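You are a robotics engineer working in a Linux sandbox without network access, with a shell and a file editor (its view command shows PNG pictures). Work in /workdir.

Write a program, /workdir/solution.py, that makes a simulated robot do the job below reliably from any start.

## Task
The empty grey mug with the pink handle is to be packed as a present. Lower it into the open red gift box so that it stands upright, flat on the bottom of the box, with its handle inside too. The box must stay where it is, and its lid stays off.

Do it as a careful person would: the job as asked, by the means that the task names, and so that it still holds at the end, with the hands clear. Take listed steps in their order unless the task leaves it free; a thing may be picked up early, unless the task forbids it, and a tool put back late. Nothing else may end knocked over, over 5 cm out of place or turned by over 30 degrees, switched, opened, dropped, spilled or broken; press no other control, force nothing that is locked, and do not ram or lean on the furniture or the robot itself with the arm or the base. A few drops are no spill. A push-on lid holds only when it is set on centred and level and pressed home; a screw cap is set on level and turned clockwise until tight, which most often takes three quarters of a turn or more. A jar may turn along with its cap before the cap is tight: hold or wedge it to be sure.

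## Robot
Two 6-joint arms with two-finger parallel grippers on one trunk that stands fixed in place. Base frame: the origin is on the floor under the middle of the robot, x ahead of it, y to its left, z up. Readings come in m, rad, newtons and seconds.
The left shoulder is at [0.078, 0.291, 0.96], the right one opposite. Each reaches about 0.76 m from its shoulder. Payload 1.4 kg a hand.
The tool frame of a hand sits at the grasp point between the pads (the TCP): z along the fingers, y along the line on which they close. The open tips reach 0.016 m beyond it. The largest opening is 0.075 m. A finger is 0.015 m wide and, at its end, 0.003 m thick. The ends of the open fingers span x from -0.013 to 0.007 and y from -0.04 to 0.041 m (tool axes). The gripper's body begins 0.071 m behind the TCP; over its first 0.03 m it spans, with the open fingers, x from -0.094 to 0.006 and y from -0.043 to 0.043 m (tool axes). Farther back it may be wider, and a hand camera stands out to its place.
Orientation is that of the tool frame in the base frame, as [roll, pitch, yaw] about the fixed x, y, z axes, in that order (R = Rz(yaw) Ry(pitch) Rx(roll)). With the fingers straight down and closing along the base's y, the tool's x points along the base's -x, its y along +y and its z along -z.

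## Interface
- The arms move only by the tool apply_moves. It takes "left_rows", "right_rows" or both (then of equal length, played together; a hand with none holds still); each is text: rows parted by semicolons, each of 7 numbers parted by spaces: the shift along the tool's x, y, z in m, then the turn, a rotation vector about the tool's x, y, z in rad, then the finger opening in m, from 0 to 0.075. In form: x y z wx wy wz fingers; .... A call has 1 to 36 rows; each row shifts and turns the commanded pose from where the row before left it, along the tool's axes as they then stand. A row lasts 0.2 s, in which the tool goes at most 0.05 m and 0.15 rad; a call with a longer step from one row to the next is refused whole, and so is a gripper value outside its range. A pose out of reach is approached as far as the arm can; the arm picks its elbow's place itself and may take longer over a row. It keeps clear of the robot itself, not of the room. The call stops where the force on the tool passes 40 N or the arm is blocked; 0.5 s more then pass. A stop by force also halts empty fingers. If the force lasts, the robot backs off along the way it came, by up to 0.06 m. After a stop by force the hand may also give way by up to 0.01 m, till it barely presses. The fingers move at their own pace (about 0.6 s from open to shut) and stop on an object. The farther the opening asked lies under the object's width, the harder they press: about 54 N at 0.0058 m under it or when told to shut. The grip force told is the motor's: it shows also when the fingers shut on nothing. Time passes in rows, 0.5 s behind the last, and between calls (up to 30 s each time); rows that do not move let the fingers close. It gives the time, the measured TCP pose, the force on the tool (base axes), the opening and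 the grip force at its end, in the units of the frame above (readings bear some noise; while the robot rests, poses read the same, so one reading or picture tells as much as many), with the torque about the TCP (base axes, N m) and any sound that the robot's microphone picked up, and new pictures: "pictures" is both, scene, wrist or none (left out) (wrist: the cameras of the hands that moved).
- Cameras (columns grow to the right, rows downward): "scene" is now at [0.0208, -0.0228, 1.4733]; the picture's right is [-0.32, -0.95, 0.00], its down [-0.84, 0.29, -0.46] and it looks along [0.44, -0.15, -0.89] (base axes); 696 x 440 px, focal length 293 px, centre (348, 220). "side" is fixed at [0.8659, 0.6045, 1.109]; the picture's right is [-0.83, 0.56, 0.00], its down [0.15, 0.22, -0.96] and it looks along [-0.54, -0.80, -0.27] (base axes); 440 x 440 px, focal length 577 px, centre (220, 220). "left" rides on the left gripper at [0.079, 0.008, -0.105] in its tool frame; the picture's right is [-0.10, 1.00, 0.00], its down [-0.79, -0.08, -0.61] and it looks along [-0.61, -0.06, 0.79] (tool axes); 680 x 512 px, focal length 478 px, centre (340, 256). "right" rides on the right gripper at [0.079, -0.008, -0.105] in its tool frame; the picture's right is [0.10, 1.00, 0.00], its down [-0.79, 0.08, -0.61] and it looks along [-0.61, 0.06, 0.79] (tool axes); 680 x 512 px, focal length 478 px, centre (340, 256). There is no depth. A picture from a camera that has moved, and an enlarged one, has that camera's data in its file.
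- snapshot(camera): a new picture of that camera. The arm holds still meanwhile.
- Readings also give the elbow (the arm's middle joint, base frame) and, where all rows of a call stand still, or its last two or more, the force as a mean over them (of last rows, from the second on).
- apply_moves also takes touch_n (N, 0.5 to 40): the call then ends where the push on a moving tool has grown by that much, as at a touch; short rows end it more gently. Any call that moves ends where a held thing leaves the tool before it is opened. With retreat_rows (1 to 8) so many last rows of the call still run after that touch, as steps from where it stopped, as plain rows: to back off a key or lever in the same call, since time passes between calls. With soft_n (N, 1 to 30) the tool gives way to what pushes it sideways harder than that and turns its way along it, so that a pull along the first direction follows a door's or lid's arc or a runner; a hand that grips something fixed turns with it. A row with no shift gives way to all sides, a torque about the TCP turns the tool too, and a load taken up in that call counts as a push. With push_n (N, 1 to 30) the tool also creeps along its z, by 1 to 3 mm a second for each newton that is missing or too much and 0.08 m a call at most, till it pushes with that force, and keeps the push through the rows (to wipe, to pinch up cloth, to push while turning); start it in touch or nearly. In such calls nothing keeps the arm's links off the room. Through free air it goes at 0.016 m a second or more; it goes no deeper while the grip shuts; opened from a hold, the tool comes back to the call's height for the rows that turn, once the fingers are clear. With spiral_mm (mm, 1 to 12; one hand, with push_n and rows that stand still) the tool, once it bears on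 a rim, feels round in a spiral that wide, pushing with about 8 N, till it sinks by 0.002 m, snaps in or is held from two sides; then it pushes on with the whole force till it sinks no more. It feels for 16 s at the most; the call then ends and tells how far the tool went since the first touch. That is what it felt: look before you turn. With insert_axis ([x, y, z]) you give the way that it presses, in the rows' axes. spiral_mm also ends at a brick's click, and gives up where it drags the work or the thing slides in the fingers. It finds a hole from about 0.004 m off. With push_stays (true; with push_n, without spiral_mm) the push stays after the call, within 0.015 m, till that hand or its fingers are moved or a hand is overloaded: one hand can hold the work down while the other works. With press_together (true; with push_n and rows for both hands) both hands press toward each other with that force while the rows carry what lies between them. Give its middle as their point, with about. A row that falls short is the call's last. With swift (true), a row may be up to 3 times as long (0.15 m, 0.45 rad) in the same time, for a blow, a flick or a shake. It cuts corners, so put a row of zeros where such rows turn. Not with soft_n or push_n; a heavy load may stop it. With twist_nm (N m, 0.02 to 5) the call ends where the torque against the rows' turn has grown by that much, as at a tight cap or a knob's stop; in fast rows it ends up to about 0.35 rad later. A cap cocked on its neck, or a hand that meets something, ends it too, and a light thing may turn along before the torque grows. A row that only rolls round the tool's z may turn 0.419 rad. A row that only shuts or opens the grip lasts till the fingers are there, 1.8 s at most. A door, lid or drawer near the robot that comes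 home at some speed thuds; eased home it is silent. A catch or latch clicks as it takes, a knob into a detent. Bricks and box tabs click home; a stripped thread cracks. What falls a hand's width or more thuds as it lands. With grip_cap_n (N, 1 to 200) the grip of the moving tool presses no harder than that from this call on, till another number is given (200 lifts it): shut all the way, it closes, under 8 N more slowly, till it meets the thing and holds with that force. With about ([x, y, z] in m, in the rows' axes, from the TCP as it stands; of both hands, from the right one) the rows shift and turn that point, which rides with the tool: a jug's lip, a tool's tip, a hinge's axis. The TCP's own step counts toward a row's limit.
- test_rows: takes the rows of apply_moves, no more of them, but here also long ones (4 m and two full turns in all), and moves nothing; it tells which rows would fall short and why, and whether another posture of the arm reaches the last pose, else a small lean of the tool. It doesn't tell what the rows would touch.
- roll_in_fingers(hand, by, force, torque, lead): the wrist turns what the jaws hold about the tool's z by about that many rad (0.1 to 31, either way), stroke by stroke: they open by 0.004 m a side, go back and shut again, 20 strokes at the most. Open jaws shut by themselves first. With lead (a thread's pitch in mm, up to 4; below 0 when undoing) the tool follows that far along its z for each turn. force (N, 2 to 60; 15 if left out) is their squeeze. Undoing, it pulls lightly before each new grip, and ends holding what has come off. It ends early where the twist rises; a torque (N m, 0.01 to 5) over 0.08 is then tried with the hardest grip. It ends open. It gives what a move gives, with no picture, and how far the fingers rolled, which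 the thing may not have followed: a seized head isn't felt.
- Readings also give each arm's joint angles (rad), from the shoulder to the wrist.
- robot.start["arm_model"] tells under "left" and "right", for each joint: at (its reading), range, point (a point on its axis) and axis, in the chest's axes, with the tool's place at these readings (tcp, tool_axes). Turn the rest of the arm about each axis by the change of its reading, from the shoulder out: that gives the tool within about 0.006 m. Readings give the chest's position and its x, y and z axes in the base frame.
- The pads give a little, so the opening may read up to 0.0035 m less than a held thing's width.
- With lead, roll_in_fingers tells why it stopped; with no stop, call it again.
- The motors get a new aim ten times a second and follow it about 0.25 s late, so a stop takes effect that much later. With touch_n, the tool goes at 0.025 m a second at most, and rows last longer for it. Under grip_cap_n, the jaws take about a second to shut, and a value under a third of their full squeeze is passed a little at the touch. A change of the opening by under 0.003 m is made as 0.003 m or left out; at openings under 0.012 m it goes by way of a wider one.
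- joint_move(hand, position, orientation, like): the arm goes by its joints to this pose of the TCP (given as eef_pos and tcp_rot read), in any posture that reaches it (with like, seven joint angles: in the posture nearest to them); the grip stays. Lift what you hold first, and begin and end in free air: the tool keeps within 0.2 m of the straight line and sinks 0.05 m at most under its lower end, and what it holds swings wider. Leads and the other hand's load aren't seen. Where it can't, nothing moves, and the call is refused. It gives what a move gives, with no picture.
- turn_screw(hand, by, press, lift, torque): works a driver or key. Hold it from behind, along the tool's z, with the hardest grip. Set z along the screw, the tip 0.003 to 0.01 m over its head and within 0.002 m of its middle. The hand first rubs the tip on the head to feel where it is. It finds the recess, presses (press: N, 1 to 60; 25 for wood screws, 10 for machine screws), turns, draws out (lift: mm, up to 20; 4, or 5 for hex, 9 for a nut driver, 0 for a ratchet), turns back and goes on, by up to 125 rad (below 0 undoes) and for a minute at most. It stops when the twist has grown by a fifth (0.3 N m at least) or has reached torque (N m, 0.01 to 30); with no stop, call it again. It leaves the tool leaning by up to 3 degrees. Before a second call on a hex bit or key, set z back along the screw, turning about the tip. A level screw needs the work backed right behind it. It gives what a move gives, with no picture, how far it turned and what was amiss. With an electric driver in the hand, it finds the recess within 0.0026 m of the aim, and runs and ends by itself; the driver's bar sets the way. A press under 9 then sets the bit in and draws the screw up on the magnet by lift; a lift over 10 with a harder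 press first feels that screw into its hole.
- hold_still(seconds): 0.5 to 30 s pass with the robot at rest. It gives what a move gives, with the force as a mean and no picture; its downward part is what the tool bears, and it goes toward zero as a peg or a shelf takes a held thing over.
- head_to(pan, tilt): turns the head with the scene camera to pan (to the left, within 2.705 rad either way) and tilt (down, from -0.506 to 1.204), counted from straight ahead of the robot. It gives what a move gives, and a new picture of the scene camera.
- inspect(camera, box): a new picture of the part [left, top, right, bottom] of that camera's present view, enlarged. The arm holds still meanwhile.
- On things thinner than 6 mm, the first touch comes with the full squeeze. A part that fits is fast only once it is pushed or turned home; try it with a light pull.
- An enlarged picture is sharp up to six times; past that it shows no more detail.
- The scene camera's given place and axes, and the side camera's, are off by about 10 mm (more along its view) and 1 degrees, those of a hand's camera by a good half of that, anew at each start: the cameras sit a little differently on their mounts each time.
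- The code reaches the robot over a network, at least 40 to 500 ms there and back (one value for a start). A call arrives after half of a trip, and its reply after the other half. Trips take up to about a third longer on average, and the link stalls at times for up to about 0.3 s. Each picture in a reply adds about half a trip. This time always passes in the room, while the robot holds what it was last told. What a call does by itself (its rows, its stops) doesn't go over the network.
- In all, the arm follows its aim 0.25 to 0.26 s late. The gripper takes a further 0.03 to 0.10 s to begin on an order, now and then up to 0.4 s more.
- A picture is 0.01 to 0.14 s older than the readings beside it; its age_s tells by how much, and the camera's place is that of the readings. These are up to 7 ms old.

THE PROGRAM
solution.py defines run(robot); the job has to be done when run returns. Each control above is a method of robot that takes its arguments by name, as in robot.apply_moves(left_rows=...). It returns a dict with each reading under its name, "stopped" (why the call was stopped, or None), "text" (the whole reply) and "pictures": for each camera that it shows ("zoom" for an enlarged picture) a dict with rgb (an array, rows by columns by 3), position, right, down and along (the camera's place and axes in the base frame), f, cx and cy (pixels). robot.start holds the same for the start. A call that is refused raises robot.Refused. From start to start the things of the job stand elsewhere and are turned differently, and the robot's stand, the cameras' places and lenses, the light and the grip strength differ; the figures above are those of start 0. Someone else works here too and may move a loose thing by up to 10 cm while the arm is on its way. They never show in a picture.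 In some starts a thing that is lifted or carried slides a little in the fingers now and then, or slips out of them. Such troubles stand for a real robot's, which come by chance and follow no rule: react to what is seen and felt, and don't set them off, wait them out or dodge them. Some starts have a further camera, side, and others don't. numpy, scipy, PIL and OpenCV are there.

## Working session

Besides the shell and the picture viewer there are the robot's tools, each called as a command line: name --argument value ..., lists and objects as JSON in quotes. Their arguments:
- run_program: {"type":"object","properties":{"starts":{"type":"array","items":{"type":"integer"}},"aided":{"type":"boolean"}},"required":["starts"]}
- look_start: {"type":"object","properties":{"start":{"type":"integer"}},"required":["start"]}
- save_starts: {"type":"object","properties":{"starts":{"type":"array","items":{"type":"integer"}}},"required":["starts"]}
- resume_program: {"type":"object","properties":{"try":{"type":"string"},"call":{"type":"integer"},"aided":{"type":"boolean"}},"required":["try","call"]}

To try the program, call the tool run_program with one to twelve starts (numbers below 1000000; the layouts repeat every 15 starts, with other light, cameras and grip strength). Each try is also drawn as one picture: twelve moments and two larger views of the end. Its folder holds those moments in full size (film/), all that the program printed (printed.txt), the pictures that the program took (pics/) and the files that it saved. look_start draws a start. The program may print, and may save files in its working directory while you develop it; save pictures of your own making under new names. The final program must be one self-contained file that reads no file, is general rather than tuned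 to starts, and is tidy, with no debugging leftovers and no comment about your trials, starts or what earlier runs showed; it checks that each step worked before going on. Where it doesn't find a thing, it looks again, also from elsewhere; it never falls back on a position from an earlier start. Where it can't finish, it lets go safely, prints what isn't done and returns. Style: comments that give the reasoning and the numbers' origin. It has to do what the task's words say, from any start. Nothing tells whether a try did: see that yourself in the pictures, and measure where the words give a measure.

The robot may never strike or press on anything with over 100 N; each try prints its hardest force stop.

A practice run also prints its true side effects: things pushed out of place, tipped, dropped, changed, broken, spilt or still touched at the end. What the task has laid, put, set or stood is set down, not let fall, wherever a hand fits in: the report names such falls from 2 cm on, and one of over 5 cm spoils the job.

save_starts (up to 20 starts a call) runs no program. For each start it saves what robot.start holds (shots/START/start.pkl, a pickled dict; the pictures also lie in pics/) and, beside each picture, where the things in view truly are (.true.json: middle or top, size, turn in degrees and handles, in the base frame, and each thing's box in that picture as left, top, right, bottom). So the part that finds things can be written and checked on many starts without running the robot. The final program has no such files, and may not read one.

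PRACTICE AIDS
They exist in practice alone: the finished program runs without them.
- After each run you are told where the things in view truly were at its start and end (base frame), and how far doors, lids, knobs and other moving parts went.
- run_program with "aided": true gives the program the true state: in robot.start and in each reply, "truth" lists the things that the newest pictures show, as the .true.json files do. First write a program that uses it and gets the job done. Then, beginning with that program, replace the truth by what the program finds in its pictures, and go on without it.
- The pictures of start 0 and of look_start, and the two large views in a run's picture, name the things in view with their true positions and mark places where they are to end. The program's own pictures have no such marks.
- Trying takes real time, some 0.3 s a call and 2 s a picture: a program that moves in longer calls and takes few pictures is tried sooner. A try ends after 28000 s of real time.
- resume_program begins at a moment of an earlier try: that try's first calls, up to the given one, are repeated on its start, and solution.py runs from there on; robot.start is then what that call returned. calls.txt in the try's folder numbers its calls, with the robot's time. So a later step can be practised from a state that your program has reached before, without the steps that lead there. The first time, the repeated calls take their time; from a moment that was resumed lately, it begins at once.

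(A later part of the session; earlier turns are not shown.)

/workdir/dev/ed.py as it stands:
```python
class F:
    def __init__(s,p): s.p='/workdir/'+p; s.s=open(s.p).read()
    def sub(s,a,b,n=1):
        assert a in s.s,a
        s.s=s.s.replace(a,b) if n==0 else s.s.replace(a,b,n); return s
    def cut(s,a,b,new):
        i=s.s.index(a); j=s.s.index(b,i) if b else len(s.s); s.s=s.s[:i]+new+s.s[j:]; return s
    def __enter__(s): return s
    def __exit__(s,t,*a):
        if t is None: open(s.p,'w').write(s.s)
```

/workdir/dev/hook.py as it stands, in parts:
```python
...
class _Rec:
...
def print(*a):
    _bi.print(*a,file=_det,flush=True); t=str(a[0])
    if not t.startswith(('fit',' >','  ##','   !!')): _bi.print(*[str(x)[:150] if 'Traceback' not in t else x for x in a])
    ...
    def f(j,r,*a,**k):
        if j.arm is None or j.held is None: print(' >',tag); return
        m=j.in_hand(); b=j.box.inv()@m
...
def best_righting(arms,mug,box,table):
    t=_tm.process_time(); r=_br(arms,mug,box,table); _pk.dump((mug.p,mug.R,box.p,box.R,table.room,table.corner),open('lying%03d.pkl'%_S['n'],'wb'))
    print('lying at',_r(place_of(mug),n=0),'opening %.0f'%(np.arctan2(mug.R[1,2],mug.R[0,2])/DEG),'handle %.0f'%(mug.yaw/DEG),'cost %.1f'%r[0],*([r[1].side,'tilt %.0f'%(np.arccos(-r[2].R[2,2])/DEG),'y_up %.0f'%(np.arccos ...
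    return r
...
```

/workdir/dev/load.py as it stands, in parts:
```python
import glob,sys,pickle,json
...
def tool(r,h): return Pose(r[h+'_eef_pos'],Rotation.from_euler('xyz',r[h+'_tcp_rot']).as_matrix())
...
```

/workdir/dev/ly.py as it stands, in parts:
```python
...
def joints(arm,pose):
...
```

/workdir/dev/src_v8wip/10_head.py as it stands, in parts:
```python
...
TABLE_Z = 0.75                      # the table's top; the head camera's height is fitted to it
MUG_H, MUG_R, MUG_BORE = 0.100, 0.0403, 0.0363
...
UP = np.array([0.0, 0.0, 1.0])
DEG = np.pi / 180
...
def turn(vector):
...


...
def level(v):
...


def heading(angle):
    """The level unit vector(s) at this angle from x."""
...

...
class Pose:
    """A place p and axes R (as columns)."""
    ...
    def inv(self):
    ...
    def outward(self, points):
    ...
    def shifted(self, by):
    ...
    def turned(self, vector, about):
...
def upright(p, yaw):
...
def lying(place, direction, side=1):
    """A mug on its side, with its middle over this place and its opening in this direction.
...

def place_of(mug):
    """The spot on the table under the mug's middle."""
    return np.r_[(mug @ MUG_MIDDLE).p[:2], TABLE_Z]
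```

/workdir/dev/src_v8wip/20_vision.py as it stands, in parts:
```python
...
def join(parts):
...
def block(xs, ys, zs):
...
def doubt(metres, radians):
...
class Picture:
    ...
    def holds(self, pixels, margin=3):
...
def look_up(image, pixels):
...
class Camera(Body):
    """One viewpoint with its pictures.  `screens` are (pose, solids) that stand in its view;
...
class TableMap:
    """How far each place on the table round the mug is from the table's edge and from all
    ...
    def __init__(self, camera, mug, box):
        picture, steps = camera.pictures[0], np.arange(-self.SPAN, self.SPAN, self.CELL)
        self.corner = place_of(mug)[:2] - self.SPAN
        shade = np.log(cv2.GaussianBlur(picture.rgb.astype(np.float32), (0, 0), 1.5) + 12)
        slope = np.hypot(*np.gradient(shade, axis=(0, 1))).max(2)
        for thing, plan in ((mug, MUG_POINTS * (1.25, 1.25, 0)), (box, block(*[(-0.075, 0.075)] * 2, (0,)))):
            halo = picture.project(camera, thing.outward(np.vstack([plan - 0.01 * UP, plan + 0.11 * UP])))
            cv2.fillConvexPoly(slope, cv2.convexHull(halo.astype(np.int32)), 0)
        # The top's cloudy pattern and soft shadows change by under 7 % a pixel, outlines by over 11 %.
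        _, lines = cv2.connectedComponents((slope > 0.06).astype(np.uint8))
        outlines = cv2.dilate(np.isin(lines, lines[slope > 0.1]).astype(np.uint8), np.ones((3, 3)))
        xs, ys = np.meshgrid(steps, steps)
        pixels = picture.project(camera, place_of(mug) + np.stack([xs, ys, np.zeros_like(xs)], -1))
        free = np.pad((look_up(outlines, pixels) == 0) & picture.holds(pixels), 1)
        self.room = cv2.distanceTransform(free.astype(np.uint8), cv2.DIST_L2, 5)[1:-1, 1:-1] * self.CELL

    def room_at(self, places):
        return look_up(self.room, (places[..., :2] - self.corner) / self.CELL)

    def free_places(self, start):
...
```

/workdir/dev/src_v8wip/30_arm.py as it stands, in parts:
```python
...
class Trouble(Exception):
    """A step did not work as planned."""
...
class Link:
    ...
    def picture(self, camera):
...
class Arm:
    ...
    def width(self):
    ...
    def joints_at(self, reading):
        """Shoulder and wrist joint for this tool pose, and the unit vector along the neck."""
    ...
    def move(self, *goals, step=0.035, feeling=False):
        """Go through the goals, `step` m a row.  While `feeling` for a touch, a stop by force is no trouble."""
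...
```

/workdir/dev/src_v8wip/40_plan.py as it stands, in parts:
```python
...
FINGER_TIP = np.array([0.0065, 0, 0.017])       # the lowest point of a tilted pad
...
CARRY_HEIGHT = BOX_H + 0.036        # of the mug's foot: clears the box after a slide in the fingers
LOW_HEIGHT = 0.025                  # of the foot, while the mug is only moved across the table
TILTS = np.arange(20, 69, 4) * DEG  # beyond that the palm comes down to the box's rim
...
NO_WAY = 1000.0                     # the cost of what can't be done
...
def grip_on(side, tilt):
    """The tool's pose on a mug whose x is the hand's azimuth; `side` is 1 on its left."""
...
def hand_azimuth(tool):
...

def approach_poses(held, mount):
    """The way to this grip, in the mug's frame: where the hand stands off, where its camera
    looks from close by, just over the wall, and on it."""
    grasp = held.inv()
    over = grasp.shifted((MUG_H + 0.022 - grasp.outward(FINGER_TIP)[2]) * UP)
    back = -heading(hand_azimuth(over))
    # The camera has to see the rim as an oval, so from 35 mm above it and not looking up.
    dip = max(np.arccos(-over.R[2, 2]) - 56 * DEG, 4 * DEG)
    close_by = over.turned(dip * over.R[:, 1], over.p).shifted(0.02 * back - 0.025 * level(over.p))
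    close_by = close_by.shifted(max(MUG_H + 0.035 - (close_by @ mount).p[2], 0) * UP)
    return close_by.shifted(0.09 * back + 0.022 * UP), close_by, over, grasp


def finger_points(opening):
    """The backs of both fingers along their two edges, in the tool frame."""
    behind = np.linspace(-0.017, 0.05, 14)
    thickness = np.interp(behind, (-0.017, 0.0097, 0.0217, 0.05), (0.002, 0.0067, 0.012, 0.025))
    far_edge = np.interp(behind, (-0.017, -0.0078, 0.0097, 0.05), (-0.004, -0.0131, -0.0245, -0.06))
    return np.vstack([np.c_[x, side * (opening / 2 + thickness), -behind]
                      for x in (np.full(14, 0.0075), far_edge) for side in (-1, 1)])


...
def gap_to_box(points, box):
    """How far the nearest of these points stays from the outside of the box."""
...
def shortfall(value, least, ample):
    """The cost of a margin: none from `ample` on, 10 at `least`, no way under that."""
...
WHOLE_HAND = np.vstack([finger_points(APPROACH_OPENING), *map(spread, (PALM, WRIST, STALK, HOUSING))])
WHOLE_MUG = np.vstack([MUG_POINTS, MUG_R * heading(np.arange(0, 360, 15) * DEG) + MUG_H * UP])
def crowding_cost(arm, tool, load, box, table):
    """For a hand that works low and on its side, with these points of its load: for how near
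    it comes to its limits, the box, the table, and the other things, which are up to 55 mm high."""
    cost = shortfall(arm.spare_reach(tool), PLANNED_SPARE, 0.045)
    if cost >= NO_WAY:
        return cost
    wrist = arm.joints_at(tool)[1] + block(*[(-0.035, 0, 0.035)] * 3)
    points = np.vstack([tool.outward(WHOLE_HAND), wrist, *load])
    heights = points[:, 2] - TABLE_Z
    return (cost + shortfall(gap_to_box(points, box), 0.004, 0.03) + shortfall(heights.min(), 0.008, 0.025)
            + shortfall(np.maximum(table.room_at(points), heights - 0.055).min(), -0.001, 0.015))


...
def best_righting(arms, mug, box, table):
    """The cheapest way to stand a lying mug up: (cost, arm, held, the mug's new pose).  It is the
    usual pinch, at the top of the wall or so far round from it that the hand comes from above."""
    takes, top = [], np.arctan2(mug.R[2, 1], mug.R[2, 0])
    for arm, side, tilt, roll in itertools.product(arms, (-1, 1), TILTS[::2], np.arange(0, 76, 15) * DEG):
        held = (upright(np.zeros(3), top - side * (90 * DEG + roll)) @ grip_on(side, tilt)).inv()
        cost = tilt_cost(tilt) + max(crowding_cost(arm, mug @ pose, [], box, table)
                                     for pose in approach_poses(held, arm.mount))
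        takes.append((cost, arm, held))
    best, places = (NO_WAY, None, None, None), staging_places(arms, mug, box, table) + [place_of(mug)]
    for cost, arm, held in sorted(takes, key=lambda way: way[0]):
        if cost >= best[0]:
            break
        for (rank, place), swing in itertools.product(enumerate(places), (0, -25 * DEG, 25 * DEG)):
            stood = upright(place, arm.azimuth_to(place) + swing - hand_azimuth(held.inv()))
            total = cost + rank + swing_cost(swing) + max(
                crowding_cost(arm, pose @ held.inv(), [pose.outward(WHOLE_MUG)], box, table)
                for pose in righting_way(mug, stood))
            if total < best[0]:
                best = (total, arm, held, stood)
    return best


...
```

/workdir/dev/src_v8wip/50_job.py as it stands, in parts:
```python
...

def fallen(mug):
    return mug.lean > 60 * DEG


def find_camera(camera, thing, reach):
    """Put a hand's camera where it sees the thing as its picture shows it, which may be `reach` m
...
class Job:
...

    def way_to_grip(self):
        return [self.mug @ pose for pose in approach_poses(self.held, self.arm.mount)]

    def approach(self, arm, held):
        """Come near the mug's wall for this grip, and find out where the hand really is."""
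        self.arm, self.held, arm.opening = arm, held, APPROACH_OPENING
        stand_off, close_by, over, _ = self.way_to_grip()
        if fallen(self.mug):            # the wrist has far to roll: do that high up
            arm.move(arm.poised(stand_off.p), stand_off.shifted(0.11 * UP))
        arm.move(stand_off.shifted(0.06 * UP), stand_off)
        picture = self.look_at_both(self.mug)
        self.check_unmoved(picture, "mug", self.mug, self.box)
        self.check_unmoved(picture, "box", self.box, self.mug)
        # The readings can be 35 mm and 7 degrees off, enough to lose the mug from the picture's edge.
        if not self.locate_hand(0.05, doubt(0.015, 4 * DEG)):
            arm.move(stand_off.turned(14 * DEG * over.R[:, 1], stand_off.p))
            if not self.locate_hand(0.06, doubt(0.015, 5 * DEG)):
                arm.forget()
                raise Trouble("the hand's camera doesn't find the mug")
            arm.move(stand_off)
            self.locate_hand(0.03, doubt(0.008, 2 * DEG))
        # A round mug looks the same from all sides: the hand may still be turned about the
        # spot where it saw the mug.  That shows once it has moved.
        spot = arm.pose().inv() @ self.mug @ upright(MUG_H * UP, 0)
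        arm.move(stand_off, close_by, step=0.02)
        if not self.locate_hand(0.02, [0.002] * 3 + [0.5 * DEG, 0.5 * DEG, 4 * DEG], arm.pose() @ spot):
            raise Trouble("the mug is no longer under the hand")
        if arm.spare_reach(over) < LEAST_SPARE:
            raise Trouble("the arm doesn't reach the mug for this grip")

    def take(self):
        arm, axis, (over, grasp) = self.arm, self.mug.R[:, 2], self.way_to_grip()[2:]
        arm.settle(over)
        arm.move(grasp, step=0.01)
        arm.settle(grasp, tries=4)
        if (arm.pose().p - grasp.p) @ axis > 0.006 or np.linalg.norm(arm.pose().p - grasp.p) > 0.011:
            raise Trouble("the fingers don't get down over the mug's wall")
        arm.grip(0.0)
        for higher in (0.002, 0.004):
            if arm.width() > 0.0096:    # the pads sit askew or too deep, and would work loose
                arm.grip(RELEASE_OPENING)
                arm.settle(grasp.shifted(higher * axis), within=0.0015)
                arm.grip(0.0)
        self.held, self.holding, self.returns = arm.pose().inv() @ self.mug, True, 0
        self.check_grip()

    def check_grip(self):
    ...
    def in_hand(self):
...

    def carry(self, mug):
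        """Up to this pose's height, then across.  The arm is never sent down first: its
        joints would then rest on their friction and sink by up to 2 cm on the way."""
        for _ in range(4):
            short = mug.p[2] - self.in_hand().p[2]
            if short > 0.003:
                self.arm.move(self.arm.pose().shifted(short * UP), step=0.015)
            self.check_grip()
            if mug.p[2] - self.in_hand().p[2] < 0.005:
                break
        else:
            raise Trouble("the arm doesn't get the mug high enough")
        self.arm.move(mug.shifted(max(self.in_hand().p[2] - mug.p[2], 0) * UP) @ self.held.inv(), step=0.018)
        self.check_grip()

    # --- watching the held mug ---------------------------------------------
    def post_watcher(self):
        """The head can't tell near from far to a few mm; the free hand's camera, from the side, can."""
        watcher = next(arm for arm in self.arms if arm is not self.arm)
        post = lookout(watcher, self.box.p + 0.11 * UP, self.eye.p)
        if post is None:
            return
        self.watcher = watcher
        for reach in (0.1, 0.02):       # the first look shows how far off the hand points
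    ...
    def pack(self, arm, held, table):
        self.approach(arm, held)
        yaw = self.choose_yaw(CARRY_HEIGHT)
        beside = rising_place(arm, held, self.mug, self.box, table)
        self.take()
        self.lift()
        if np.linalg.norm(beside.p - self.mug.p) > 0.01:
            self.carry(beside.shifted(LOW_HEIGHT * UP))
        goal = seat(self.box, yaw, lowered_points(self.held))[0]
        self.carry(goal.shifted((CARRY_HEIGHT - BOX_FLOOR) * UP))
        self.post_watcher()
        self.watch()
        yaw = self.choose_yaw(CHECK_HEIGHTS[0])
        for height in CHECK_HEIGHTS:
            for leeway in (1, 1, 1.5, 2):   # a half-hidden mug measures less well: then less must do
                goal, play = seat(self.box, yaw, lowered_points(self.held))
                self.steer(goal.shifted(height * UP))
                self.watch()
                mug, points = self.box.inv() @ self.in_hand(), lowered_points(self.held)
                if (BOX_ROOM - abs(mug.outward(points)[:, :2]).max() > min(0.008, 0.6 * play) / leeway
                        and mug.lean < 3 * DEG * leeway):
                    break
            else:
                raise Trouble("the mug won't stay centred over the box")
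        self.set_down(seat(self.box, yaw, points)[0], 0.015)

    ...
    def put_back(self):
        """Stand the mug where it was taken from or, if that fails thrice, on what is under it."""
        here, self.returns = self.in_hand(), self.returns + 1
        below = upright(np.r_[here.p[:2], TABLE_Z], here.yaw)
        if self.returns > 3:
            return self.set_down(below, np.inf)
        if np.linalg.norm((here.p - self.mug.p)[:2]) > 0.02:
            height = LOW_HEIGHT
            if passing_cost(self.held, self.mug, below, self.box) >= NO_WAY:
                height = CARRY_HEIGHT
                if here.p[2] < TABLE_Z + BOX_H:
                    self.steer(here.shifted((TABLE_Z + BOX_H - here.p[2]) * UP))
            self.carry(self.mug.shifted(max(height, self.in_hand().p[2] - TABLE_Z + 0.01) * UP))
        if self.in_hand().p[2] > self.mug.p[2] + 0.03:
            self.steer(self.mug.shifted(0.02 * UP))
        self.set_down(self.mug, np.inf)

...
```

```bash
cd /workdir && cat > /tmp/e.py <<'E'
import sys; sys.path.insert(0,'dev')
from ed import F
with F('src/10_head.py') as f:
    f.sub('''def place_of(mug):''','''def fallen(mug):
    return mug.lean > 60 * DEG


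def place_of(mug):''')
with F('src/20_vision.py') as f:
    f.sub('''        free = np.pad((look_up(outlines, pixels) == 0) & picture.holds(pixels), 1)
        self.room = cv2.distanceTransform(free.astype(np.uint8), cv2.DIST_L2, 5)[1:-1, 1:-1] * self.CELL

    def room_at(self, places):
        return look_up(self.room, (places[..., :2] - self.corner) / self.CELL)
''','''        free = ((look_up(outlines, pixels) == 0) & picture.holds(pixels)).astype(np.uint8)
        self.room = cv2.distanceTransform(np.pad(free, 1), cv2.DIST_L2, 5)[1:-1, 1:-1] * self.CELL
        # A hand may reach over the table's front edge: nearer than the bare top, there is only floor.
        _, patches = cv2.connectedComponents(free, connectivity=4)
        floor = np.cumsum(patches == patches[len(steps) // 2, len(steps) // 2], axis=1) == 0
        self.hand_room = cv2.distanceTransform(free | floor, cv2.DIST_L2, 5) * self.CELL

    def room_at(self, places, for_hand=False):
        return look_up(self.hand_room if for_hand else self.room, (places[..., :2] - self.corner) / self.CELL)
''')
with F('src/40_plan.py') as f:
    f.cut('def approach_poses','def finger_points','''def approach_poses(mug, held, mount):
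    """The way to this grip: where the hand stands off, where its camera looks from close by,
    just over the wall, and on it.  It is laid out in the mug's frame."""
    grasp = held.inv()
    over = grasp.shifted((MUG_H + 0.022 - grasp.outward(FINGER_TIP)[2]) * UP)
    back = -heading(hand_azimuth(over))
    # The camera has to see the rim as an oval, so from 35 mm above it and not looking up.
    dip = max(np.arccos(-over.R[2, 2]) - 56 * DEG, 4 * DEG)
    close_by = over.turned(dip * over.R[:, 1], over.p).shifted(0.02 * back - 0.025 * level(over.p))
    close_by = close_by.shifted(max(MUG_H + 0.035 - (close_by @ mount).p[2], 0) * UP)
    stand_off = close_by.shifted(0.09 * back + 0.022 * UP)
    # Beside a fallen mug the table is near: keep above it while the hand's place is in doubt.
    higher = 0.03 * fallen(mug) * UP
    return (mug @ stand_off).shifted(2 * higher), (mug @ close_by).shifted(higher), mug @ over, mug @ grasp


''')
    f.sub('''shortfall(np.maximum(table.room_at(points), heights - 0.055).min(), -0.001, 0.015))''','''shortfall(np.maximum(table.room_at(points, True), heights - 0.055).min(), 0.002, 0.02))''')
    f.sub('''max(crowding_cost(arm, mug @ pose, [], box, table)
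                                     for pose in approach_poses(held, arm.mount))''','''max(crowding_cost(arm, pose, [], box, table)
                                     for pose in approach_poses(mug, held, arm.mount))''')
with F('src/50_job.py') as f:
    f.sub('''def fallen(mug):
    return mug.lean > 60 * DEG


''','')
    f.sub('''    def way_to_grip(self):
        return [self.mug @ pose for pose in approach_poses(self.held, self.arm.mount)]

''','')
    f.sub('self.way_to_grip()\n','approach_poses(self.mug, held, arm.mount)\n')
    f.sub('''        arm, axis, (over, grasp) = self.arm, self.mug.R[:, 2], self.way_to_grip()[2:]
''','''        arm, axis = self.arm, self.mug.R[:, 2]
        over, grasp = approach_poses(self.mug, self.held, arm.mount)[2:]
''')
    f.cut('    def carry(self, mug):','    # --- watching','''    def rise(self, height):
        """Until the mug's foot is this high."""
        for _ in range(4):
            short = height - self.in_hand().p[2]
            if short > 0.003:
                self.arm.move(self.arm.pose().shifted(short * UP), step=0.015)
            self.check_grip()
            if height - self.in_hand().p[2] < 0.005:
                return
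        raise Trouble("the arm doesn't get the mug high enough")

    def carry(self, mug):
        """Up to this pose's height, then across.  The arm is never sent down first: its
        joints would then rest on their friction and sink by up to 2 cm on the way."""
        self.rise(mug.p[2])
        self.arm.move(mug.shifted(max(self.in_hand().p[2] - mug.p[2], 0) * UP) @ self.held.inv(), step=0.018)
        self.check_grip()

''')
    f.sub('''            self.carry(beside.shifted(LOW_HEIGHT * UP))
''','''            self.carry(beside.shifted(LOW_HEIGHT * UP))
            self.mug = beside           # the place to put it back on
        for height in (0, CARRY_HEIGHT):
            self.rise(TABLE_Z + height)
            if arm.width() < 0.005:     # the pads no longer span a chord of the wall, only its rim
                raise Trouble("the mug has slid to the fingertips")
''')
    f.sub('''"""Stand the mug where it was taken from or, if that fails thrice, on what is under it."""''','''"""Stand the mug where it left the table or, if that fails thrice, on what is under it."""''')
E
python3 /tmp/e.py && sed -i 's/table.room,table.corner),open/table.room,table.corner,table.hand_room),open/' dev/hook.py && ls runs/032_start9*/ | head -40; ls runs/032_start93/pics | head -30; cat dev/tt.py | cut -c1-900
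```

```text
runs/032_start90/:
calls.txt
detail.txt
dumps.pkl
film
film.png
fit001_find_box.jpg
fit002_find_mug.jpg
fit003_find_mug.jpg
fit004_survey.jpg
fit005_locate_hand.jpg
fit006_locate_hand.jpg
fit007_post_watcher.jpg
fit008_post_watcher.jpg
fit009_watch.jpg
fit010_watch.jpg
fit011_watch.jpg
fit012_watch.jpg
fit013_watch.jpg
fit014_watch.jpg
fit015_watch.jpg
fit016_find_box.jpg
fit017_find_mug.jpg
fit018_survey.jpg
log.pkl
pics
printed.txt
solution.py

runs/032_start91/:
calls.txt
detail.txt
dumps.pkl
film
film.png
fit001_find_box.jpg
fit002_find_mug.jpg
fit003_find_mug.jpg
fit004_survey.jpg
fit005_locate_hand.jpg
000_left.json
000_left.png
000_right.json
000_right.png
000_scene.json
000_scene.png
000_side.json
000_side.png
002_left.json
002_left.png
005_right.json
005_right.png
006_scene.json
006_scene.png
007_zoom.json
007_zoom.png
008_zoom.json
008_zoom.png
009_zoom.json
009_zoom.png
012_zoom.json
012_zoom.png
013_right.json
013_right.png
015_right.json
015_right.png
035_left.json
035_left.png
037_left.json
037_left.png
TT={0: ([0.631, 0.139, 161.0], [0.562, -0.088, 52.0]), 1: ([0.667, 0.09, -133.0], [0.592, -0.109, -150.0]), 2: ([0.475, 0.152, 71.0], [0.609, -0.204, -179.0]), 3: ([0.509, -0.052, -131.0], [0.599, -0.411, 46.0]), 4: ([0.634, 0.052, -112.0], [0.653, -0.156, -41.0]), 5: ([0.617, 0.091, 33.0], [0.643, -0.128, -88.0]), 6: ([0.632, 0.111, -91.0], [0.581, -0.166, 164.0]), 7: ([0.477, 0.16, 153.0], [0.529, -0.164, 121.0]), 8: ([0.576, 0.069, 40.0], [0.53, -0.105, -144.0]), 9: ([0.557, 0.02, -127.0], [0.595, -0.158, -137.0]), 10: ([0.677, 0.061, -70.0], [0.703, -0.146, -131.0]), 11: ([0.566, 0.118, -78.0], [0.6, -0.055, 69.0]), 12: ([0.611, 0.026, 42.0], [0.617, -0.163, 1.0]), 13: ([0.612, 0.029, -35.0], [0.598, -0.191, 122.0]), 14: ([0.686, -0.023, -64.0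], [0.546, -0.244, 149.0])}
def layout(r):
    m=[t for t in r['truth'] if t['name']=='mug'][0]['centre']
    return min(TT,key=lambda s:abs(TT[s][0][0]-m[0])+abs(TT[s][0][1]-m[1]))
```

```bash
cd /workdir && cat > dev/cov.py <<'E'
__name__='x'
exec(open('dev/p1.py').read())
exec(open('dev/ly.py').read().split("\n",2)[2])
import os
def pic(f):
    j=json.load(open(f[:-3]+'json')); j['rgb']=cv2.imread(f)[...,::-1]; return j
def tables():
    out={}
    for d in sorted(glob.glob('runs/032_*')+glob.glob('runs/030_*')):
        s=int(d.split('start')[1])%15
        if s in out: continue
        start,log=pickle.load(open(d+'/log.pkl','rb'))
        c0=[i for i,(n,k,r) in enumerate(log) if n=='head_to'][0]
        c=c0+1
        while log[c+1][0]=='inspect': c+=1
        j=pic(d+'/pics/%03d_zoom.png'%(c+1))
        txt=[l for l in open(d+'/detail.txt') if ' survey ' in l and l.startswith('fit')][0]
        import re
        P=[np.array(eval(x))/1e3 for x in re.findall(r' p(\[.*?\])',txt)]; Y=[float(x)*DEG for x in re.findall(r' y(-?\d+)',txt)]
        dp,dr=[np.array(eval(x)) for x in re.findall(r'cam(\[.*?\]) (\[.*?\])',txt)[0]]
        p=Picture(j); cam=Camera(Pose(p.told.p+dp/1e3,turn(dr*DEG)@p.told.R),doubt(1,1),[p])
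        box,mug=upright(P[0],Y[0]),upright(P[1],Y[1])
        out[s]=(mug,box,TableMap(cam,mug,box))
    return dict(sorted(out.items()))
def cases(n,seed=0):
    rng=np.random.default_rng(seed); out=[]
    for s,(mug,box,t) in tables().items():
        k=0
        while k<n:
            m=lying(mug.p+np.r_[rng.uniform(-.10,.05),rng.uniform(-.06,.10),0],rng.uniform(-np.pi,np.pi),rng.choice([-1,1]))
            if gap_to_box(m.outward(WHOLE_MUG),box)>0.005 and t.room_at(place_of(m))>0.05: out.append((s,m,box,t)); k+=1
    return out
if len(sys.argv)>1 and sys.argv[1]=='maps':
    ims=[]
    for s,(mug,box,t) in tables().items():
        im=np.dstack([np.clip(t.hand_room*2500,0,255)]*3).astype(np.uint8); im[t.room==0]=(255,100,0); im[t.hand_room==0]=(0,0,255); ims.append(im.transpose(1,0,2)[::-1,::-1])
    while len(ims)%5: ims.append(ims[0]*0)
    cv2.imwrite('/tmp/maps.png',cv2.resize(np.vstack([np.hstack(ims[i:i+5]) for i in range(0,len(ims),5)]),None,fx=1.4,fy=1.4))
elif len(sys.argv)>1 and sys.argv[1]=='run':
    res=[]
    for s,m,box,t in cases(int(sys.argv[2])):
        t0=time.time(); c,a,held,stood=best_righting(arms,m,box,t); d=np.arctan2(m.R[1,2],m.R[0,2])/DEG
        res.append((d,c,'%2d at %s dir %4.0f boxgap %3.0f cost %6.1f'%(s,np.round(place_of(m)[:2]*1e3),d,gap_to_box(m.outward(WHOLE_MUG),box)*1e3,c)+(' %5s tilt %.0f yup %.0f move %.0f %.1fs'%(a.side,np.arccos(-held.R[2,2])/DEG,np.arccos(abs((m@held.inv()).R[2,1]))/DEG,np.linalg.norm(stood.p-place_of(m))*1e3,time.time()-t0) if a else '')))
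    for r in sorted(res): print(r[2])
    print('covered',np.mean([r[1]<NO_WAY for r in res]))
E
python3 dev/cov.py maps && time python3 dev/cov.py run 4
```

```text
 2 at [476. 168.] dir -170 boxgap 261 cost 1000.0
12 at [571.   8.] dir -165 boxgap  69 cost 1000.0
 0 at [649. 111.] dir -165 boxgap  80 cost 1000.0
10 at [639. 122.] dir -153 boxgap  74 cost 1000.0
 8 at [578.  89.] dir -146 boxgap  35 cost    9.4  left tilt 60 yup 30 move 76 0.1s
 1 at [734. 100.] dir -142 boxgap  96 cost   17.8  left tilt 68 yup 15 move 34 0.1s
 3 at [556. -58.] dir -135 boxgap 141 cost    4.9  left tilt 52 yup 15 move 15 0.1s
 7 at [506. 221.] dir -130 boxgap 227 cost    6.2  left tilt 52 yup 30 move 136 0.2s
 9 at [603.  17.] dir -118 boxgap  36 cost 1000.0
10 at [661. 113.] dir -100 boxgap  79 cost   20.9 right tilt 68 yup 15 move 76 0.1s
11 at [563. 142.] dir  -94 boxgap  47 cost 1000.0
 4 at [645. 147.] dir  -91 boxgap 115 cost   19.8 right tilt 68 yup 15 move 121 0.1s
 8 at [592. 110.] dir  -74 boxgap  52 cost 1000.0
 7 at [512. 212.] dir  -64 boxgap 219 cost    8.1 right tilt 60 yup 30 move 136 0.1s
 6 at [640. 138.] dir  -63 boxgap 173 cost 1000.0
 4 at [665.  91.] dir  -56 boxgap  82 cost 1000.0
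13 at [622.  77.] dir  -52 boxgap  94 cost 1000.0
 3 at [516.  59.] dir  -47 boxgap 267 cost    7.1 right tilt 60 yup 15 move 182 0.1s
 3 at [552. -84.] dir  -43 boxgap 142 cost 1000.0
 1 at [681.  96.] dir  -39 boxgap  44 cost 1000.0
 7 at [475. 103.] dir  -33 boxgap 132 cost 1000.0
13 at [601. -10.] dir  -27 boxgap  25 cost 1000.0
11 at [574. 105.] dir  -17 boxgap   6 cost 1000.0
12 at [617.   3.] dir  -12 boxgap  63 cost 1000.0
10 at [672. 115.] dir   -6 boxgap  67 cost 1000.0
 6 at [664. 202.] dir   -5 boxgap 238 cost 1000.0
 5 at [621. 115.] dir   -1 boxgap 115 cost 1000.0
 4 at [619.  41.] dir    9 boxgap  79 cost 1000.0
14 at [659.  26.] dir   31 boxgap 181 cost 1000.0
 9 at [567.  31.] dir   32 boxgap  34 cost 1000.0
11 at [567. 112.] dir   32 boxgap  15 cost 1000.0
14 at [681. -67.] dir   45 boxgap 118 cost 1000.0
14 at [654.   1.] dir   62 boxgap 167 cost 1000.0
 1 at [679.  89.] dir   62 boxgap  51 cost 1000.0
 0 at [656. 172.] dir   68 boxgap 137 cost 1000.0
10 at [677.  38.] dir   71 boxgap  25 cost   17.6  left tilt 60 yup 0 move 47 0.1s
 6 at [646.  90.] dir   75 boxgap 144 cost    3.2  left tilt 52 yup 0 move 42 0.1s
 5 at [592.  65.] dir   76 boxgap  76 cost    3.3  left tilt 44 yup 15 move 21 0.1s
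12 at [595.  74.] dir   93 boxgap 134 cost    3.2  left tilt 44 yup 15 move 60 0.1s
 2 at [474.  72.] dir   93 boxgap 162 cost   16.1  left tilt 60 yup 30 move 15 0.1s
14 at [646. -48.] dir  100 boxgap 109 cost   10.3  left tilt 60 yup 15 move 95 0.2s
 5 at [578.  45.] dir  111 boxgap  55 cost 1000.0
 9 at [578.  46.] dir  113 boxgap  53 cost 1000.0
 5 at [611.  91.] dir  113 boxgap  99 cost 1000.0
13 at [592. 122.] dir  116 boxgap 148 cost 1000.0
 3 at [546. -28.] dir  119 boxgap 181 cost    5.4 right tilt 52 yup 30 move 90 0.1s
 2 at [506.  80.] dir  123 boxgap 158 cost    7.2 right tilt 60 yup 15 move 21 0.1s
12 at [635. -34.] dir  127 boxgap  12 cost    5.5 right tilt 44 yup 0 move 54 0.2s
 0 at [663.  96.] dir  131 boxgap  91 cost 1000.0
 1 at [737.  44.] dir  131 boxgap  77 cost 1000.0
 9 at [557.  93.] dir  143 boxgap  88 cost    3.4 right tilt 44 yup 15 move 75 0.1s
 6 at [605. 181.] dir  149 boxgap 203 cost   18.8 right tilt 68 yup 0 move 76 0.1s
 8 at [538. 118.] dir  149 boxgap  54 cost    3.3 right tilt 44 yup 15 move 64 0.1s
 0 at [663. 155.] dir  157 boxgap 135 cost 1000.0
 4 at [654. 116.] dir  165 boxgap  81 cost    7.2 right tilt 60 yup 15 move 91 0.2s
 2 at [510.  93.] dir  170 boxgap 167 cost    5.5 right tilt 52 yup 30 move 34 0.1s
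 8 at [526. 154.] dir  171 boxgap  87 cost    3.3 right tilt 44 yup 15 move 81 0.1s
13 at [632.  91.] dir  173 boxgap  93 cost    3.5 right tilt 44 yup 15 move 114 0.1s
 7 at [500. 216.] dir  173 boxgap 219 cost    7.4 right tilt 44 yup 15 move 135 0.3s
11 at [514. 151.] dir  177 boxgap  74 cost 1000.0
covered 0.4166666666666667
real	0m7.242s
user	0m6.868s
sys	0m0.229s
```

View /tmp/maps.png

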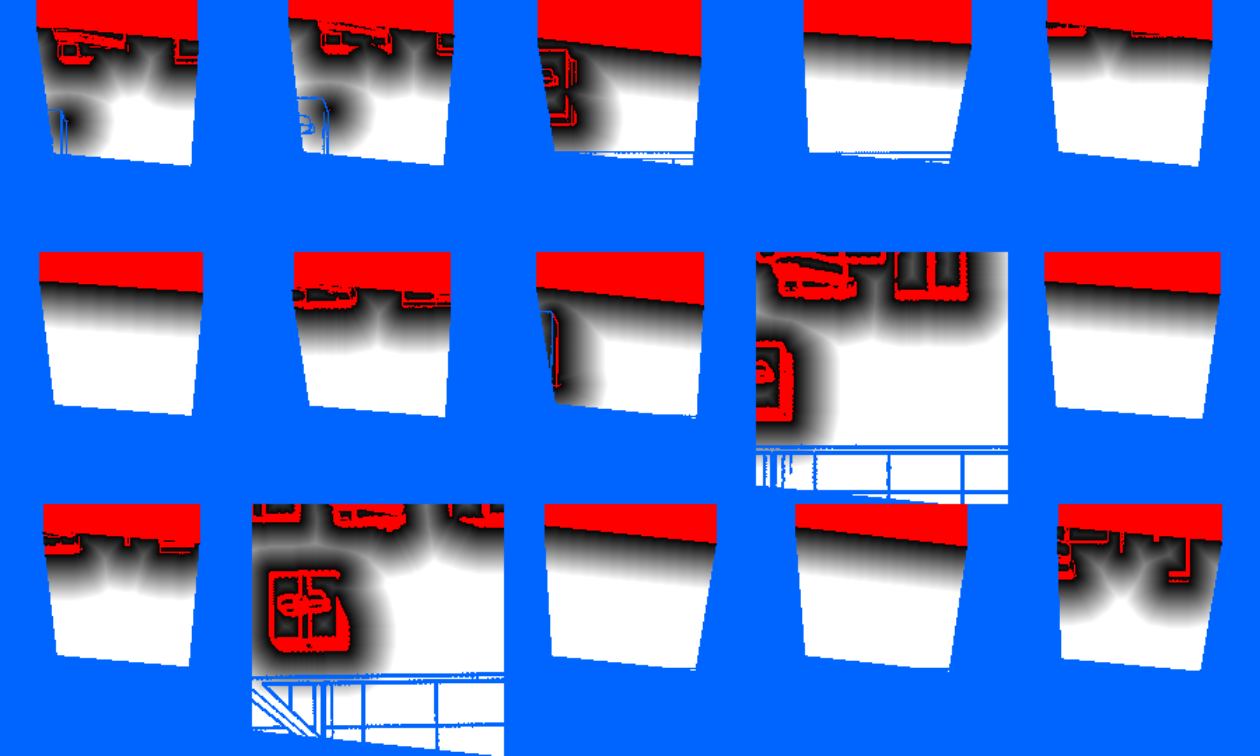

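```bash
cd /workdir && head -16 runs/032_start90/calls.txt | cut -c1-150; ls runs/032_start90/pics | grep png | head -14 | tr '\n' ' '; for i in 6 7 8 9; do cat runs/032_start90/pics/00${i}_*.json | tr -d ' \n' | cut -c1-400; echo; done; python3 - <<'E'
import pickle
s,l=pickle.load(open('runs/032_start90/log.pkl','rb'))
for i,(n,k,r) in enumerate(l[:12]): print(i+1,n,str(k)[:60])
E
```

```text
1 3.4 s apply_moves
2 3.6 s snapshot
3 7.2 s apply_moves
4 7.3 s snapshot
5 9.0 s head_to
6 9.7 s inspect
7 10.3 s inspect
8 10.8 s inspect
9 17.0 s apply_moves
10 17.2 s inspect
11 17.4 s snapshot
12 19.4 s apply_moves
13 19.6 s snapshot
14 21.4 s apply_moves
15 22.3 s apply_moves
16 24.1 s apply_moves
000_left.png 000_right.png 000_scene.png 000_side.png 002_left.png 005_right.png 006_scene.png 007_zoom.png 008_zoom.png 009_zoom.png 012_zoom.png 013_left.png 015_left.png 031_right.png {"position":[0.0406,-0.0085,1.4909],"right":[-0.0981,-0.9952,0.0],"down":[-0.76,0.0749,-0.6456],"along":[0.6424,-0.0633,-0.7637],"f":345.9,"cx":348.0,"cy":220.0,"age_s":0.048}

{"position":[0.0406,-0.0085,1.4909],"right":[-0.0982,-0.9952,0.0],"down":[-0.76,0.075,-0.6456],"along":[0.6424,-0.0634,-0.7637],"f":1492.0,"cx":296.2,"cy":185.5,"age_s":0.021}

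{"position":[0.0406,-0.0085,1.4909],"right":[-0.0982,-0.9952,0.0],"down":[-0.76,0.075,-0.6456],"along":[0.6424,-0.0634,-0.7637],"f":2113.6,"cx":809.4,"cy":293.3,"age_s":0.031}

{"position":[0.0406,-0.0085,1.4909],"right":[-0.0982,-0.9952,0.0],"down":[-0.76,0.075,-0.6456],"along":[0.6424,-0.0634,-0.7637],"f":792.6,"cx":515.3,"cy":217.7,"age_s":0.024}

1 apply_moves {'left_rows': '0.00660 -0.00615 -0.00435 0.00050 0.00127 -0.
2 snapshot {'camera': 'left'}
3 apply_moves {'right_rows': '0.00239 -0.02661 -0.00109 0.00017 0.00037 0.
4 snapshot {'camera': 'right'}
5 head_to {'pan': -0.1, 'tilt': 0.87}
6 inspect {'camera': 'scene', 'box': [309, 177, 411, 279]}
7 inspect {'camera': 'scene', 'box': [236, 172, 309, 244]}
8 inspect {'camera': 'scene', 'box': [179, 125, 371, 317]}
9 apply_moves {'left_rows': '0.00917 -0.01587 0.00085 0.04643 -0.02299 0.0
10 inspect {'camera': 'scene', 'box': [231, 135, 398, 302]}
11 snapshot {'camera': 'left'}
12 apply_moves {'left_rows': '0.00935 -0.00450 -0.00384 0.02464 -0.01927 0.
```

```bash
cd /workdir && python3 - <<'E'
import sys; sys.path.insert(0,'dev')
from ed import F
with F('dev/cov.py') as f:
    f.sub("j=pic(d+'/pics/%03d_zoom.png'%(c+1))","j=pic(sorted(glob.glob(d+'/pics/*_zoom.png'))[c-c0-1])")
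E
python3 dev/cov.py maps && time python3 dev/cov.py run 4 | awk '{print}' | cut -c1-100
```

```text
 0 at [598. 136.] dir -170 boxgap  67 cost 1000.0
 2 at [476. 168.] dir -170 boxgap 261 cost 1000.0
12 at [571.   8.] dir -165 boxgap  69 cost 1000.0
 0 at [649. 111.] dir -165 boxgap  80 cost 1000.0
 4 at [593. 155.] dir -164 boxgap 155 cost 1000.0
10 at [657. 116.] dir -146 boxgap  88 cost    0.8 right tilt 44 yup 0 move 138 0.2s
 2 at [508. 128.] dir -142 boxgap 207 cost    5.5  left tilt 52 yup 30 move 151 0.2s
 3 at [556. -58.] dir -135 boxgap 141 cost    4.9  left tilt 52 yup 15 move 45 0.1s
 9 at [566.  97.] dir -130 boxgap  95 cost    3.4  left tilt 44 yup 15 move 95 0.1s
11 at [578. 144.] dir -118 boxgap  57 cost 1000.0
14 at [607.  48.] dir -118 boxgap 181 cost   16.4  left tilt 60 yup 30 move 142 0.2s
12 at [628.  -5.] dir  -94 boxgap  52 cost 1000.0
 6 at [627. 214.] dir  -91 boxgap 250 cost    7.2  left tilt 60 yup 15 move 201 0.1s
12 at [581.  16.] dir  -88 boxgap  77 cost 1000.0
10 at [672. 136.] dir  -74 boxgap  90 cost 1000.0
 1 at [646. 133.] dir  -64 boxgap  76 cost 1000.0
 8 at [581. 126.] dir  -64 boxgap  62 cost 1000.0
 8 at [588.  59.] dir  -63 boxgap  12 cost 1000.0
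 5 at [623.  96.] dir  -56 boxgap 101 cost 1000.0
 3 at [516.  59.] dir  -47 boxgap 267 cost    7.1 right tilt 60 yup 15 move 182 0.1s
 5 at [620.  23.] dir  -43 boxgap  26 cost 1000.0
 1 at [681.  96.] dir  -39 boxgap  44 cost 1000.0
 9 at [535. -21.] dir  -33 boxgap  17 cost 1000.0
14 at [679. -71.] dir  -27 boxgap 103 cost 1000.0
10 at [553. 100.] dir  -26 boxgap 125 cost 1000.0
13 at [612.  39.] dir  -12 boxgap  84 cost 1000.0
 8 at [612. 123.] dir   -5 boxgap  73 cost 1000.0
 7 at [524. 186.] dir   -1 boxgap 174 cost 1000.0
 6 at [601. 108.] dir    9 boxgap 141 cost 1000.0
 6 at [574. 222.] dir   22 boxgap 239 cost 1000.0
11 at [541. 158.] dir   32 boxgap  49 cost 1000.0
12 at [632. -36.] dir   32 boxgap  14 cost 1000.0
 4 at [587.  22.] dir   55 boxgap  27 cost    8.3  left tilt 60 yup 15 move 0 0.1s
 1 at [695. 146.] dir   68 boxgap  92 cost 1000.0
11 at [563. 101.] dir   71 boxgap  17 cost 1000.0
 7 at [495. 135.] dir   76 boxgap 150 cost 1000.0
 6 at [536. 184.] dir   77 boxgap 202 cost 1000.0
13 at [591. 110.] dir   93 boxgap 129 cost 1000.0
 3 at [530. -91.] dir   93 boxgap 140 cost 1000.0
 7 at [481. 116.] dir  111 boxgap 148 cost 1000.0
 7 at [514. 162.] dir  113 boxgap 172 cost 1000.0
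13 at [592. 122.] dir  116 boxgap 148 cost 1000.0
 4 at [656.  76.] dir  119 boxgap  61 cost 1000.0
 3 at [562. -83.] dir  123 boxgap 136 cost    3.9 right tilt 52 yup 15 move 34 0.1s
 4 at [615. 105.] dir  125 boxgap  83 cost 1000.0
13 at [630.   2.] dir  127 boxgap  36 cost 1000.0
 0 at [663.  96.] dir  131 boxgap  91 cost 1000.0
 2 at [511.  72.] dir  131 boxgap 150 cost    3.9 right tilt 52 yup 15 move 91 0.1s
 1 at [639. 119.] dir  140 boxgap  58 cost 1000.0
 8 at [553. 103.] dir  149 boxgap  42 cost    3.3 right tilt 44 yup 15 move 67 0.1s
10 at [618. 145.] dir  149 boxgap 106 cost   10.1 right tilt 60 yup 15 move 142 0.1s
 0 at [663. 155.] dir  157 boxgap 135 cost 1000.0
14 at [627. -52.] dir  158 boxgap  90 cost 1000.0
 5 at [613. 121.] dir  165 boxgap 123 cost    3.9 right tilt 52 yup 15 move 81 0.2s
 2 at [510.  93.] dir  170 boxgap 167 cost    5.5 right tilt 52 yup 30 move 106 0.1s
 9 at [518. 117.] dir  171 boxgap 125 cost    5.6 right tilt 52 yup 30 move 106 0.1s
 5 at [555.  92.] dir  172 boxgap  94 cost 1000.0
 9 at [559.  92.] dir  173 boxgap 101 cost 1000.0
14 at [568. -33.] dir  177 boxgap  85 cost 1000.0
11 at [514. 151.] dir  177 boxgap  74 cost 1000.0
covered 0.25
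real	0m7.341s
user	0m6.911s
sys	0m0.203s
```

View /tmp/maps.png

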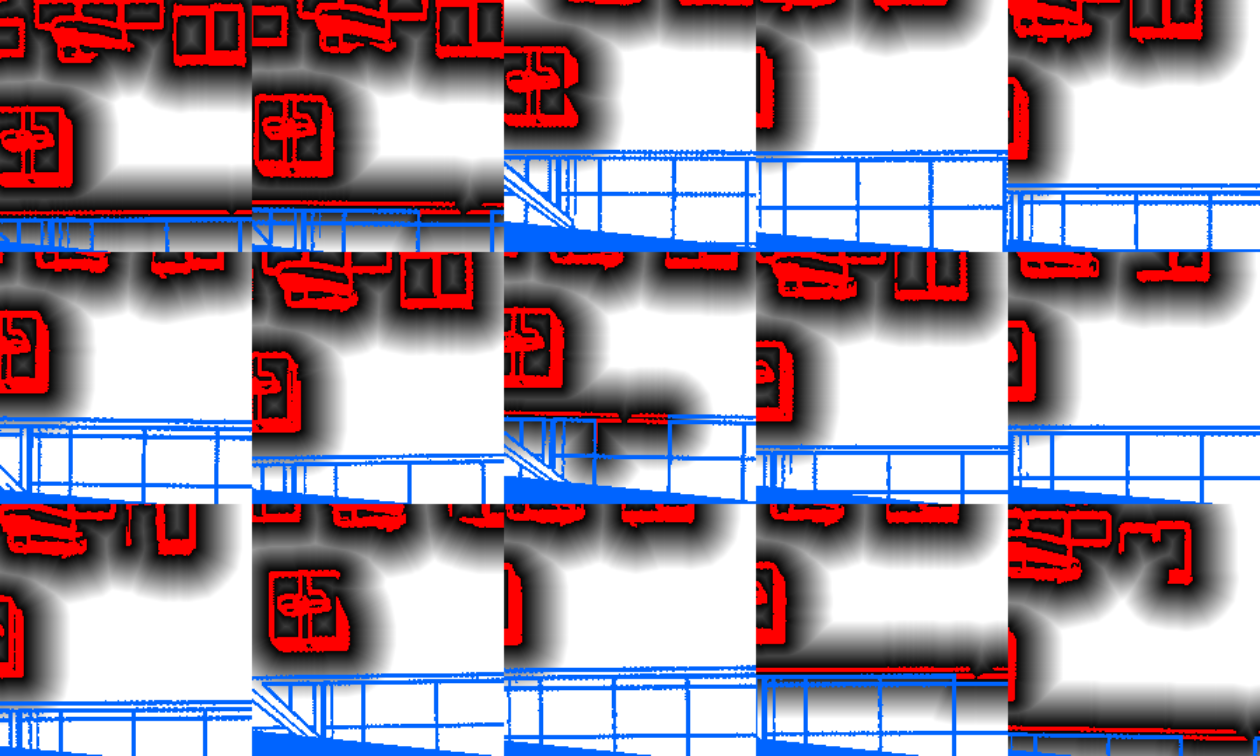

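```bash
cd /workdir && cat > dev/cov2.py <<'E'
import sys; A=sys.argv[:]; sys.argv=sys.argv[:1]
exec(open('dev/cov.py').read())
names=['spare','bendlo','bendhi','swivel','roll','box','table','things']
def viol(arm,tool,box,t,load=()):
    s,b,sw,ro=joints(arm,tool); wrist=arm.joints_at(tool)[1]+block(*[(-0.035,0,0.035)]*3); p=np.vstack([tool.outward(WHOLE_HAND),wrist,*load]); h=p[:,2]-TABLE_Z
    return np.array([16-s,(-60-b)*2,(b-86)*2,(sw-72)*2,(ro-104)*2,4-gap_to_box(p,box)*1e3,8-h.min()*1e3,(2-np.maximum(t.room_at(p,True),h-.055).min()*1e3)*3])
res=[]
for s,m,box,t in cases(4):
    d=np.arctan2(m.R[1,2],m.R[0,2])/DEG
    if best_righting(arms,m,box,t)[0]<NO_WAY: continue
    top=np.arctan2(m.R[2,1],m.R[2,0]); best=(1e9,)
    for arm,side,tilt,roll in itertools.product(arms,(-1,1),TILTS,np.arange(-16,91,8)*DEG):
        held=(upright(np.zeros(3),top-side*(90*DEG+roll))@grip_on(side,tilt)).inv()
        V=np.array([viol(arm,p,box,t) for p in approach_poses(m,held,arm.mount)]); v=V.max(0); tot=v.clip(0).sum()+1e-3*v.max()
        if tot<best[0]: best=(tot,arm.side,side,tilt/DEG,roll/DEG,' '.join('%s%.0f@%s'%(n,x,'SCOG'[V[:,i].argmax()]) for i,(n,x) in enumerate(zip(names,v)) if x>0))
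    res.append((d,'%2d %s dir %4.0f gap %3.0f | %3.0f %5s side %2d tilt %.0f roll %3.0f %s'%(s,np.round(place_of(m)[:2]*1e3),d,gap_to_box(m.outward(WHOLE_MUG),box)*1e3,*best)))
for r in sorted(res): print(r[1])
E
time python3 dev/cov2.py
```

```text
 0 [598. 136.] dir -170 gap  67 |   6 right side -1 tilt 36 roll  16 things6@C
 2 [476. 168.] dir -170 gap 261 |  -0 right side -1 tilt 64 roll  16 
12 [571.   8.] dir -165 gap  69 |  -0  left side  1 tilt 44 roll  24 
 0 [649. 111.] dir -165 gap  80 |   6 right side  1 tilt 20 roll   0 things6@O
 4 [593. 155.] dir -164 gap 155 |  -0 right side  1 tilt 20 roll   0 
11 [578. 144.] dir -118 gap  57 |   2 right side  1 tilt 68 roll   8 box2@O
12 [628.  -5.] dir  -94 gap  52 |  52 right side  1 tilt 68 roll  40 box52@G
12 [581.  16.] dir  -88 gap  77 |  37 right side  1 tilt 68 roll  16 box37@O
10 [672. 136.] dir  -74 gap  90 |  39 right side  1 tilt 68 roll   0 spare9@G box30@C
 1 [646. 133.] dir  -64 gap  76 |  43 right side  1 tilt 68 roll  16 spare16@O box26@O
 8 [581. 126.] dir  -64 gap  62 |  10 right side  1 tilt 68 roll  40 spare2@O box8@C
 8 [588.  59.] dir  -63 gap  12 |  19 right side  1 tilt 68 roll  40 box19@C
 5 [623.  96.] dir  -56 gap 101 |  49 right side  1 tilt 68 roll  16 spare17@C box32@C
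 5 [620.  23.] dir  -43 gap  26 | 123 right side  1 tilt 60 roll  16 spare72@O swivel5@S box46@O
 1 [681.  96.] dir  -39 gap  44 | 164 right side  1 tilt 60 roll  16 spare161@O swivel2@S box1@G
 9 [535. -21.] dir  -33 gap  17 | 160 right side  1 tilt 64 roll  24 spare70@S bendhi48@S box42@O
14 [679. -71.] dir  -27 gap 103 | 357 right side  1 tilt 68 roll  32 spare275@S bendhi76@S things6@O
10 [553. 100.] dir  -26 gap 125 | 155 right side  1 tilt 60 roll  16 spare112@C bendhi13@S swivel10@S box21@G
13 [612.  39.] dir  -12 gap  84 | 369 right side  1 tilt 68 roll  32 spare284@S bendhi85@S
 8 [612. 123.] dir   -5 gap  73 | 419 right side  1 tilt 64 roll  32 spare330@S bendhi82@S things6@C
 7 [524. 186.] dir   -1 gap 174 | 355  left side -1 tilt 68 roll  72 spare252@S bendhi102@S
 6 [601. 108.] dir    9 gap 141 | 390  left side -1 tilt 68 roll  48 spare292@S bendhi98@S
 6 [574. 222.] dir   22 gap 239 | 335  left side -1 tilt 68 roll  48 spare236@S bendhi100@S
11 [541. 158.] dir   32 gap  49 | 234  left side -1 tilt 68 roll  40 spare141@S bendhi87@S things6@O
12 [632. -36.] dir   32 gap  14 | 174  left side -1 tilt 68 roll   8 spare142@S bendhi9@S swivel23@S
 1 [695. 146.] dir   68 gap  92 |  30  left side -1 tilt 64 roll   8 spare24@C things6@C
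11 [563. 101.] dir   71 gap  17 |   6  left side -1 tilt 44 roll  32 things6@C
 7 [495. 135.] dir   76 gap 150 |   6  left side -1 tilt 44 roll  32 things6@C
 6 [536. 184.] dir   77 gap 202 |   6  left side -1 tilt 44 roll  32 things6@C
13 [591. 110.] dir   93 gap 129 |   6  left side -1 tilt 32 roll   8 things6@C
 3 [530. -91.] dir   93 gap 140 |  -0  left side -1 tilt 44 roll  24 
 7 [481. 116.] dir  111 gap 148 |  10  left side -1 tilt 56 roll  32 bendlo1@C roll4@G things6@O
 7 [514. 162.] dir  113 gap 172 |   6  left side -1 tilt 44 roll  32 things6@C
13 [592. 122.] dir  116 gap 148 |   6  left side -1 tilt 40 roll  24 things6@C
 4 [656.  76.] dir  119 gap  61 |  -0  left side -1 tilt 64 roll  16 
 4 [615. 105.] dir  125 gap  83 |  10  left side -1 tilt 48 roll  24 roll10@S
13 [630.   2.] dir  127 gap  36 |   6 right side -1 tilt 44 roll   0 things6@C
 0 [663.  96.] dir  131 gap  91 |   8  left side -1 tilt 68 roll  16 roll8@G
 1 [639. 119.] dir  140 gap  58 |   6 right side -1 tilt 60 roll   0 things6@C
 0 [663. 155.] dir  157 gap 135 |   6 right side -1 tilt 64 roll   8 things6@C
14 [627. -52.] dir  158 gap  90 |   6 right side -1 tilt 40 roll  24 things6@C
 5 [555.  92.] dir  172 gap  94 |  -0 right side -1 tilt 44 roll  24 
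 9 [559.  92.] dir  173 gap 101 |  -0 right side -1 tilt 68 roll  16 
14 [568. -33.] dir  177 gap  85 |  19  left side  1 tilt 68 roll  16 bendlo3@C roll9@S things6@O
11 [514. 151.] dir  177 gap  74 |  -0 right side -1 tilt 64 roll  16 
real	0m36.768s
user	0m36.456s
sys	0m0.199s
```

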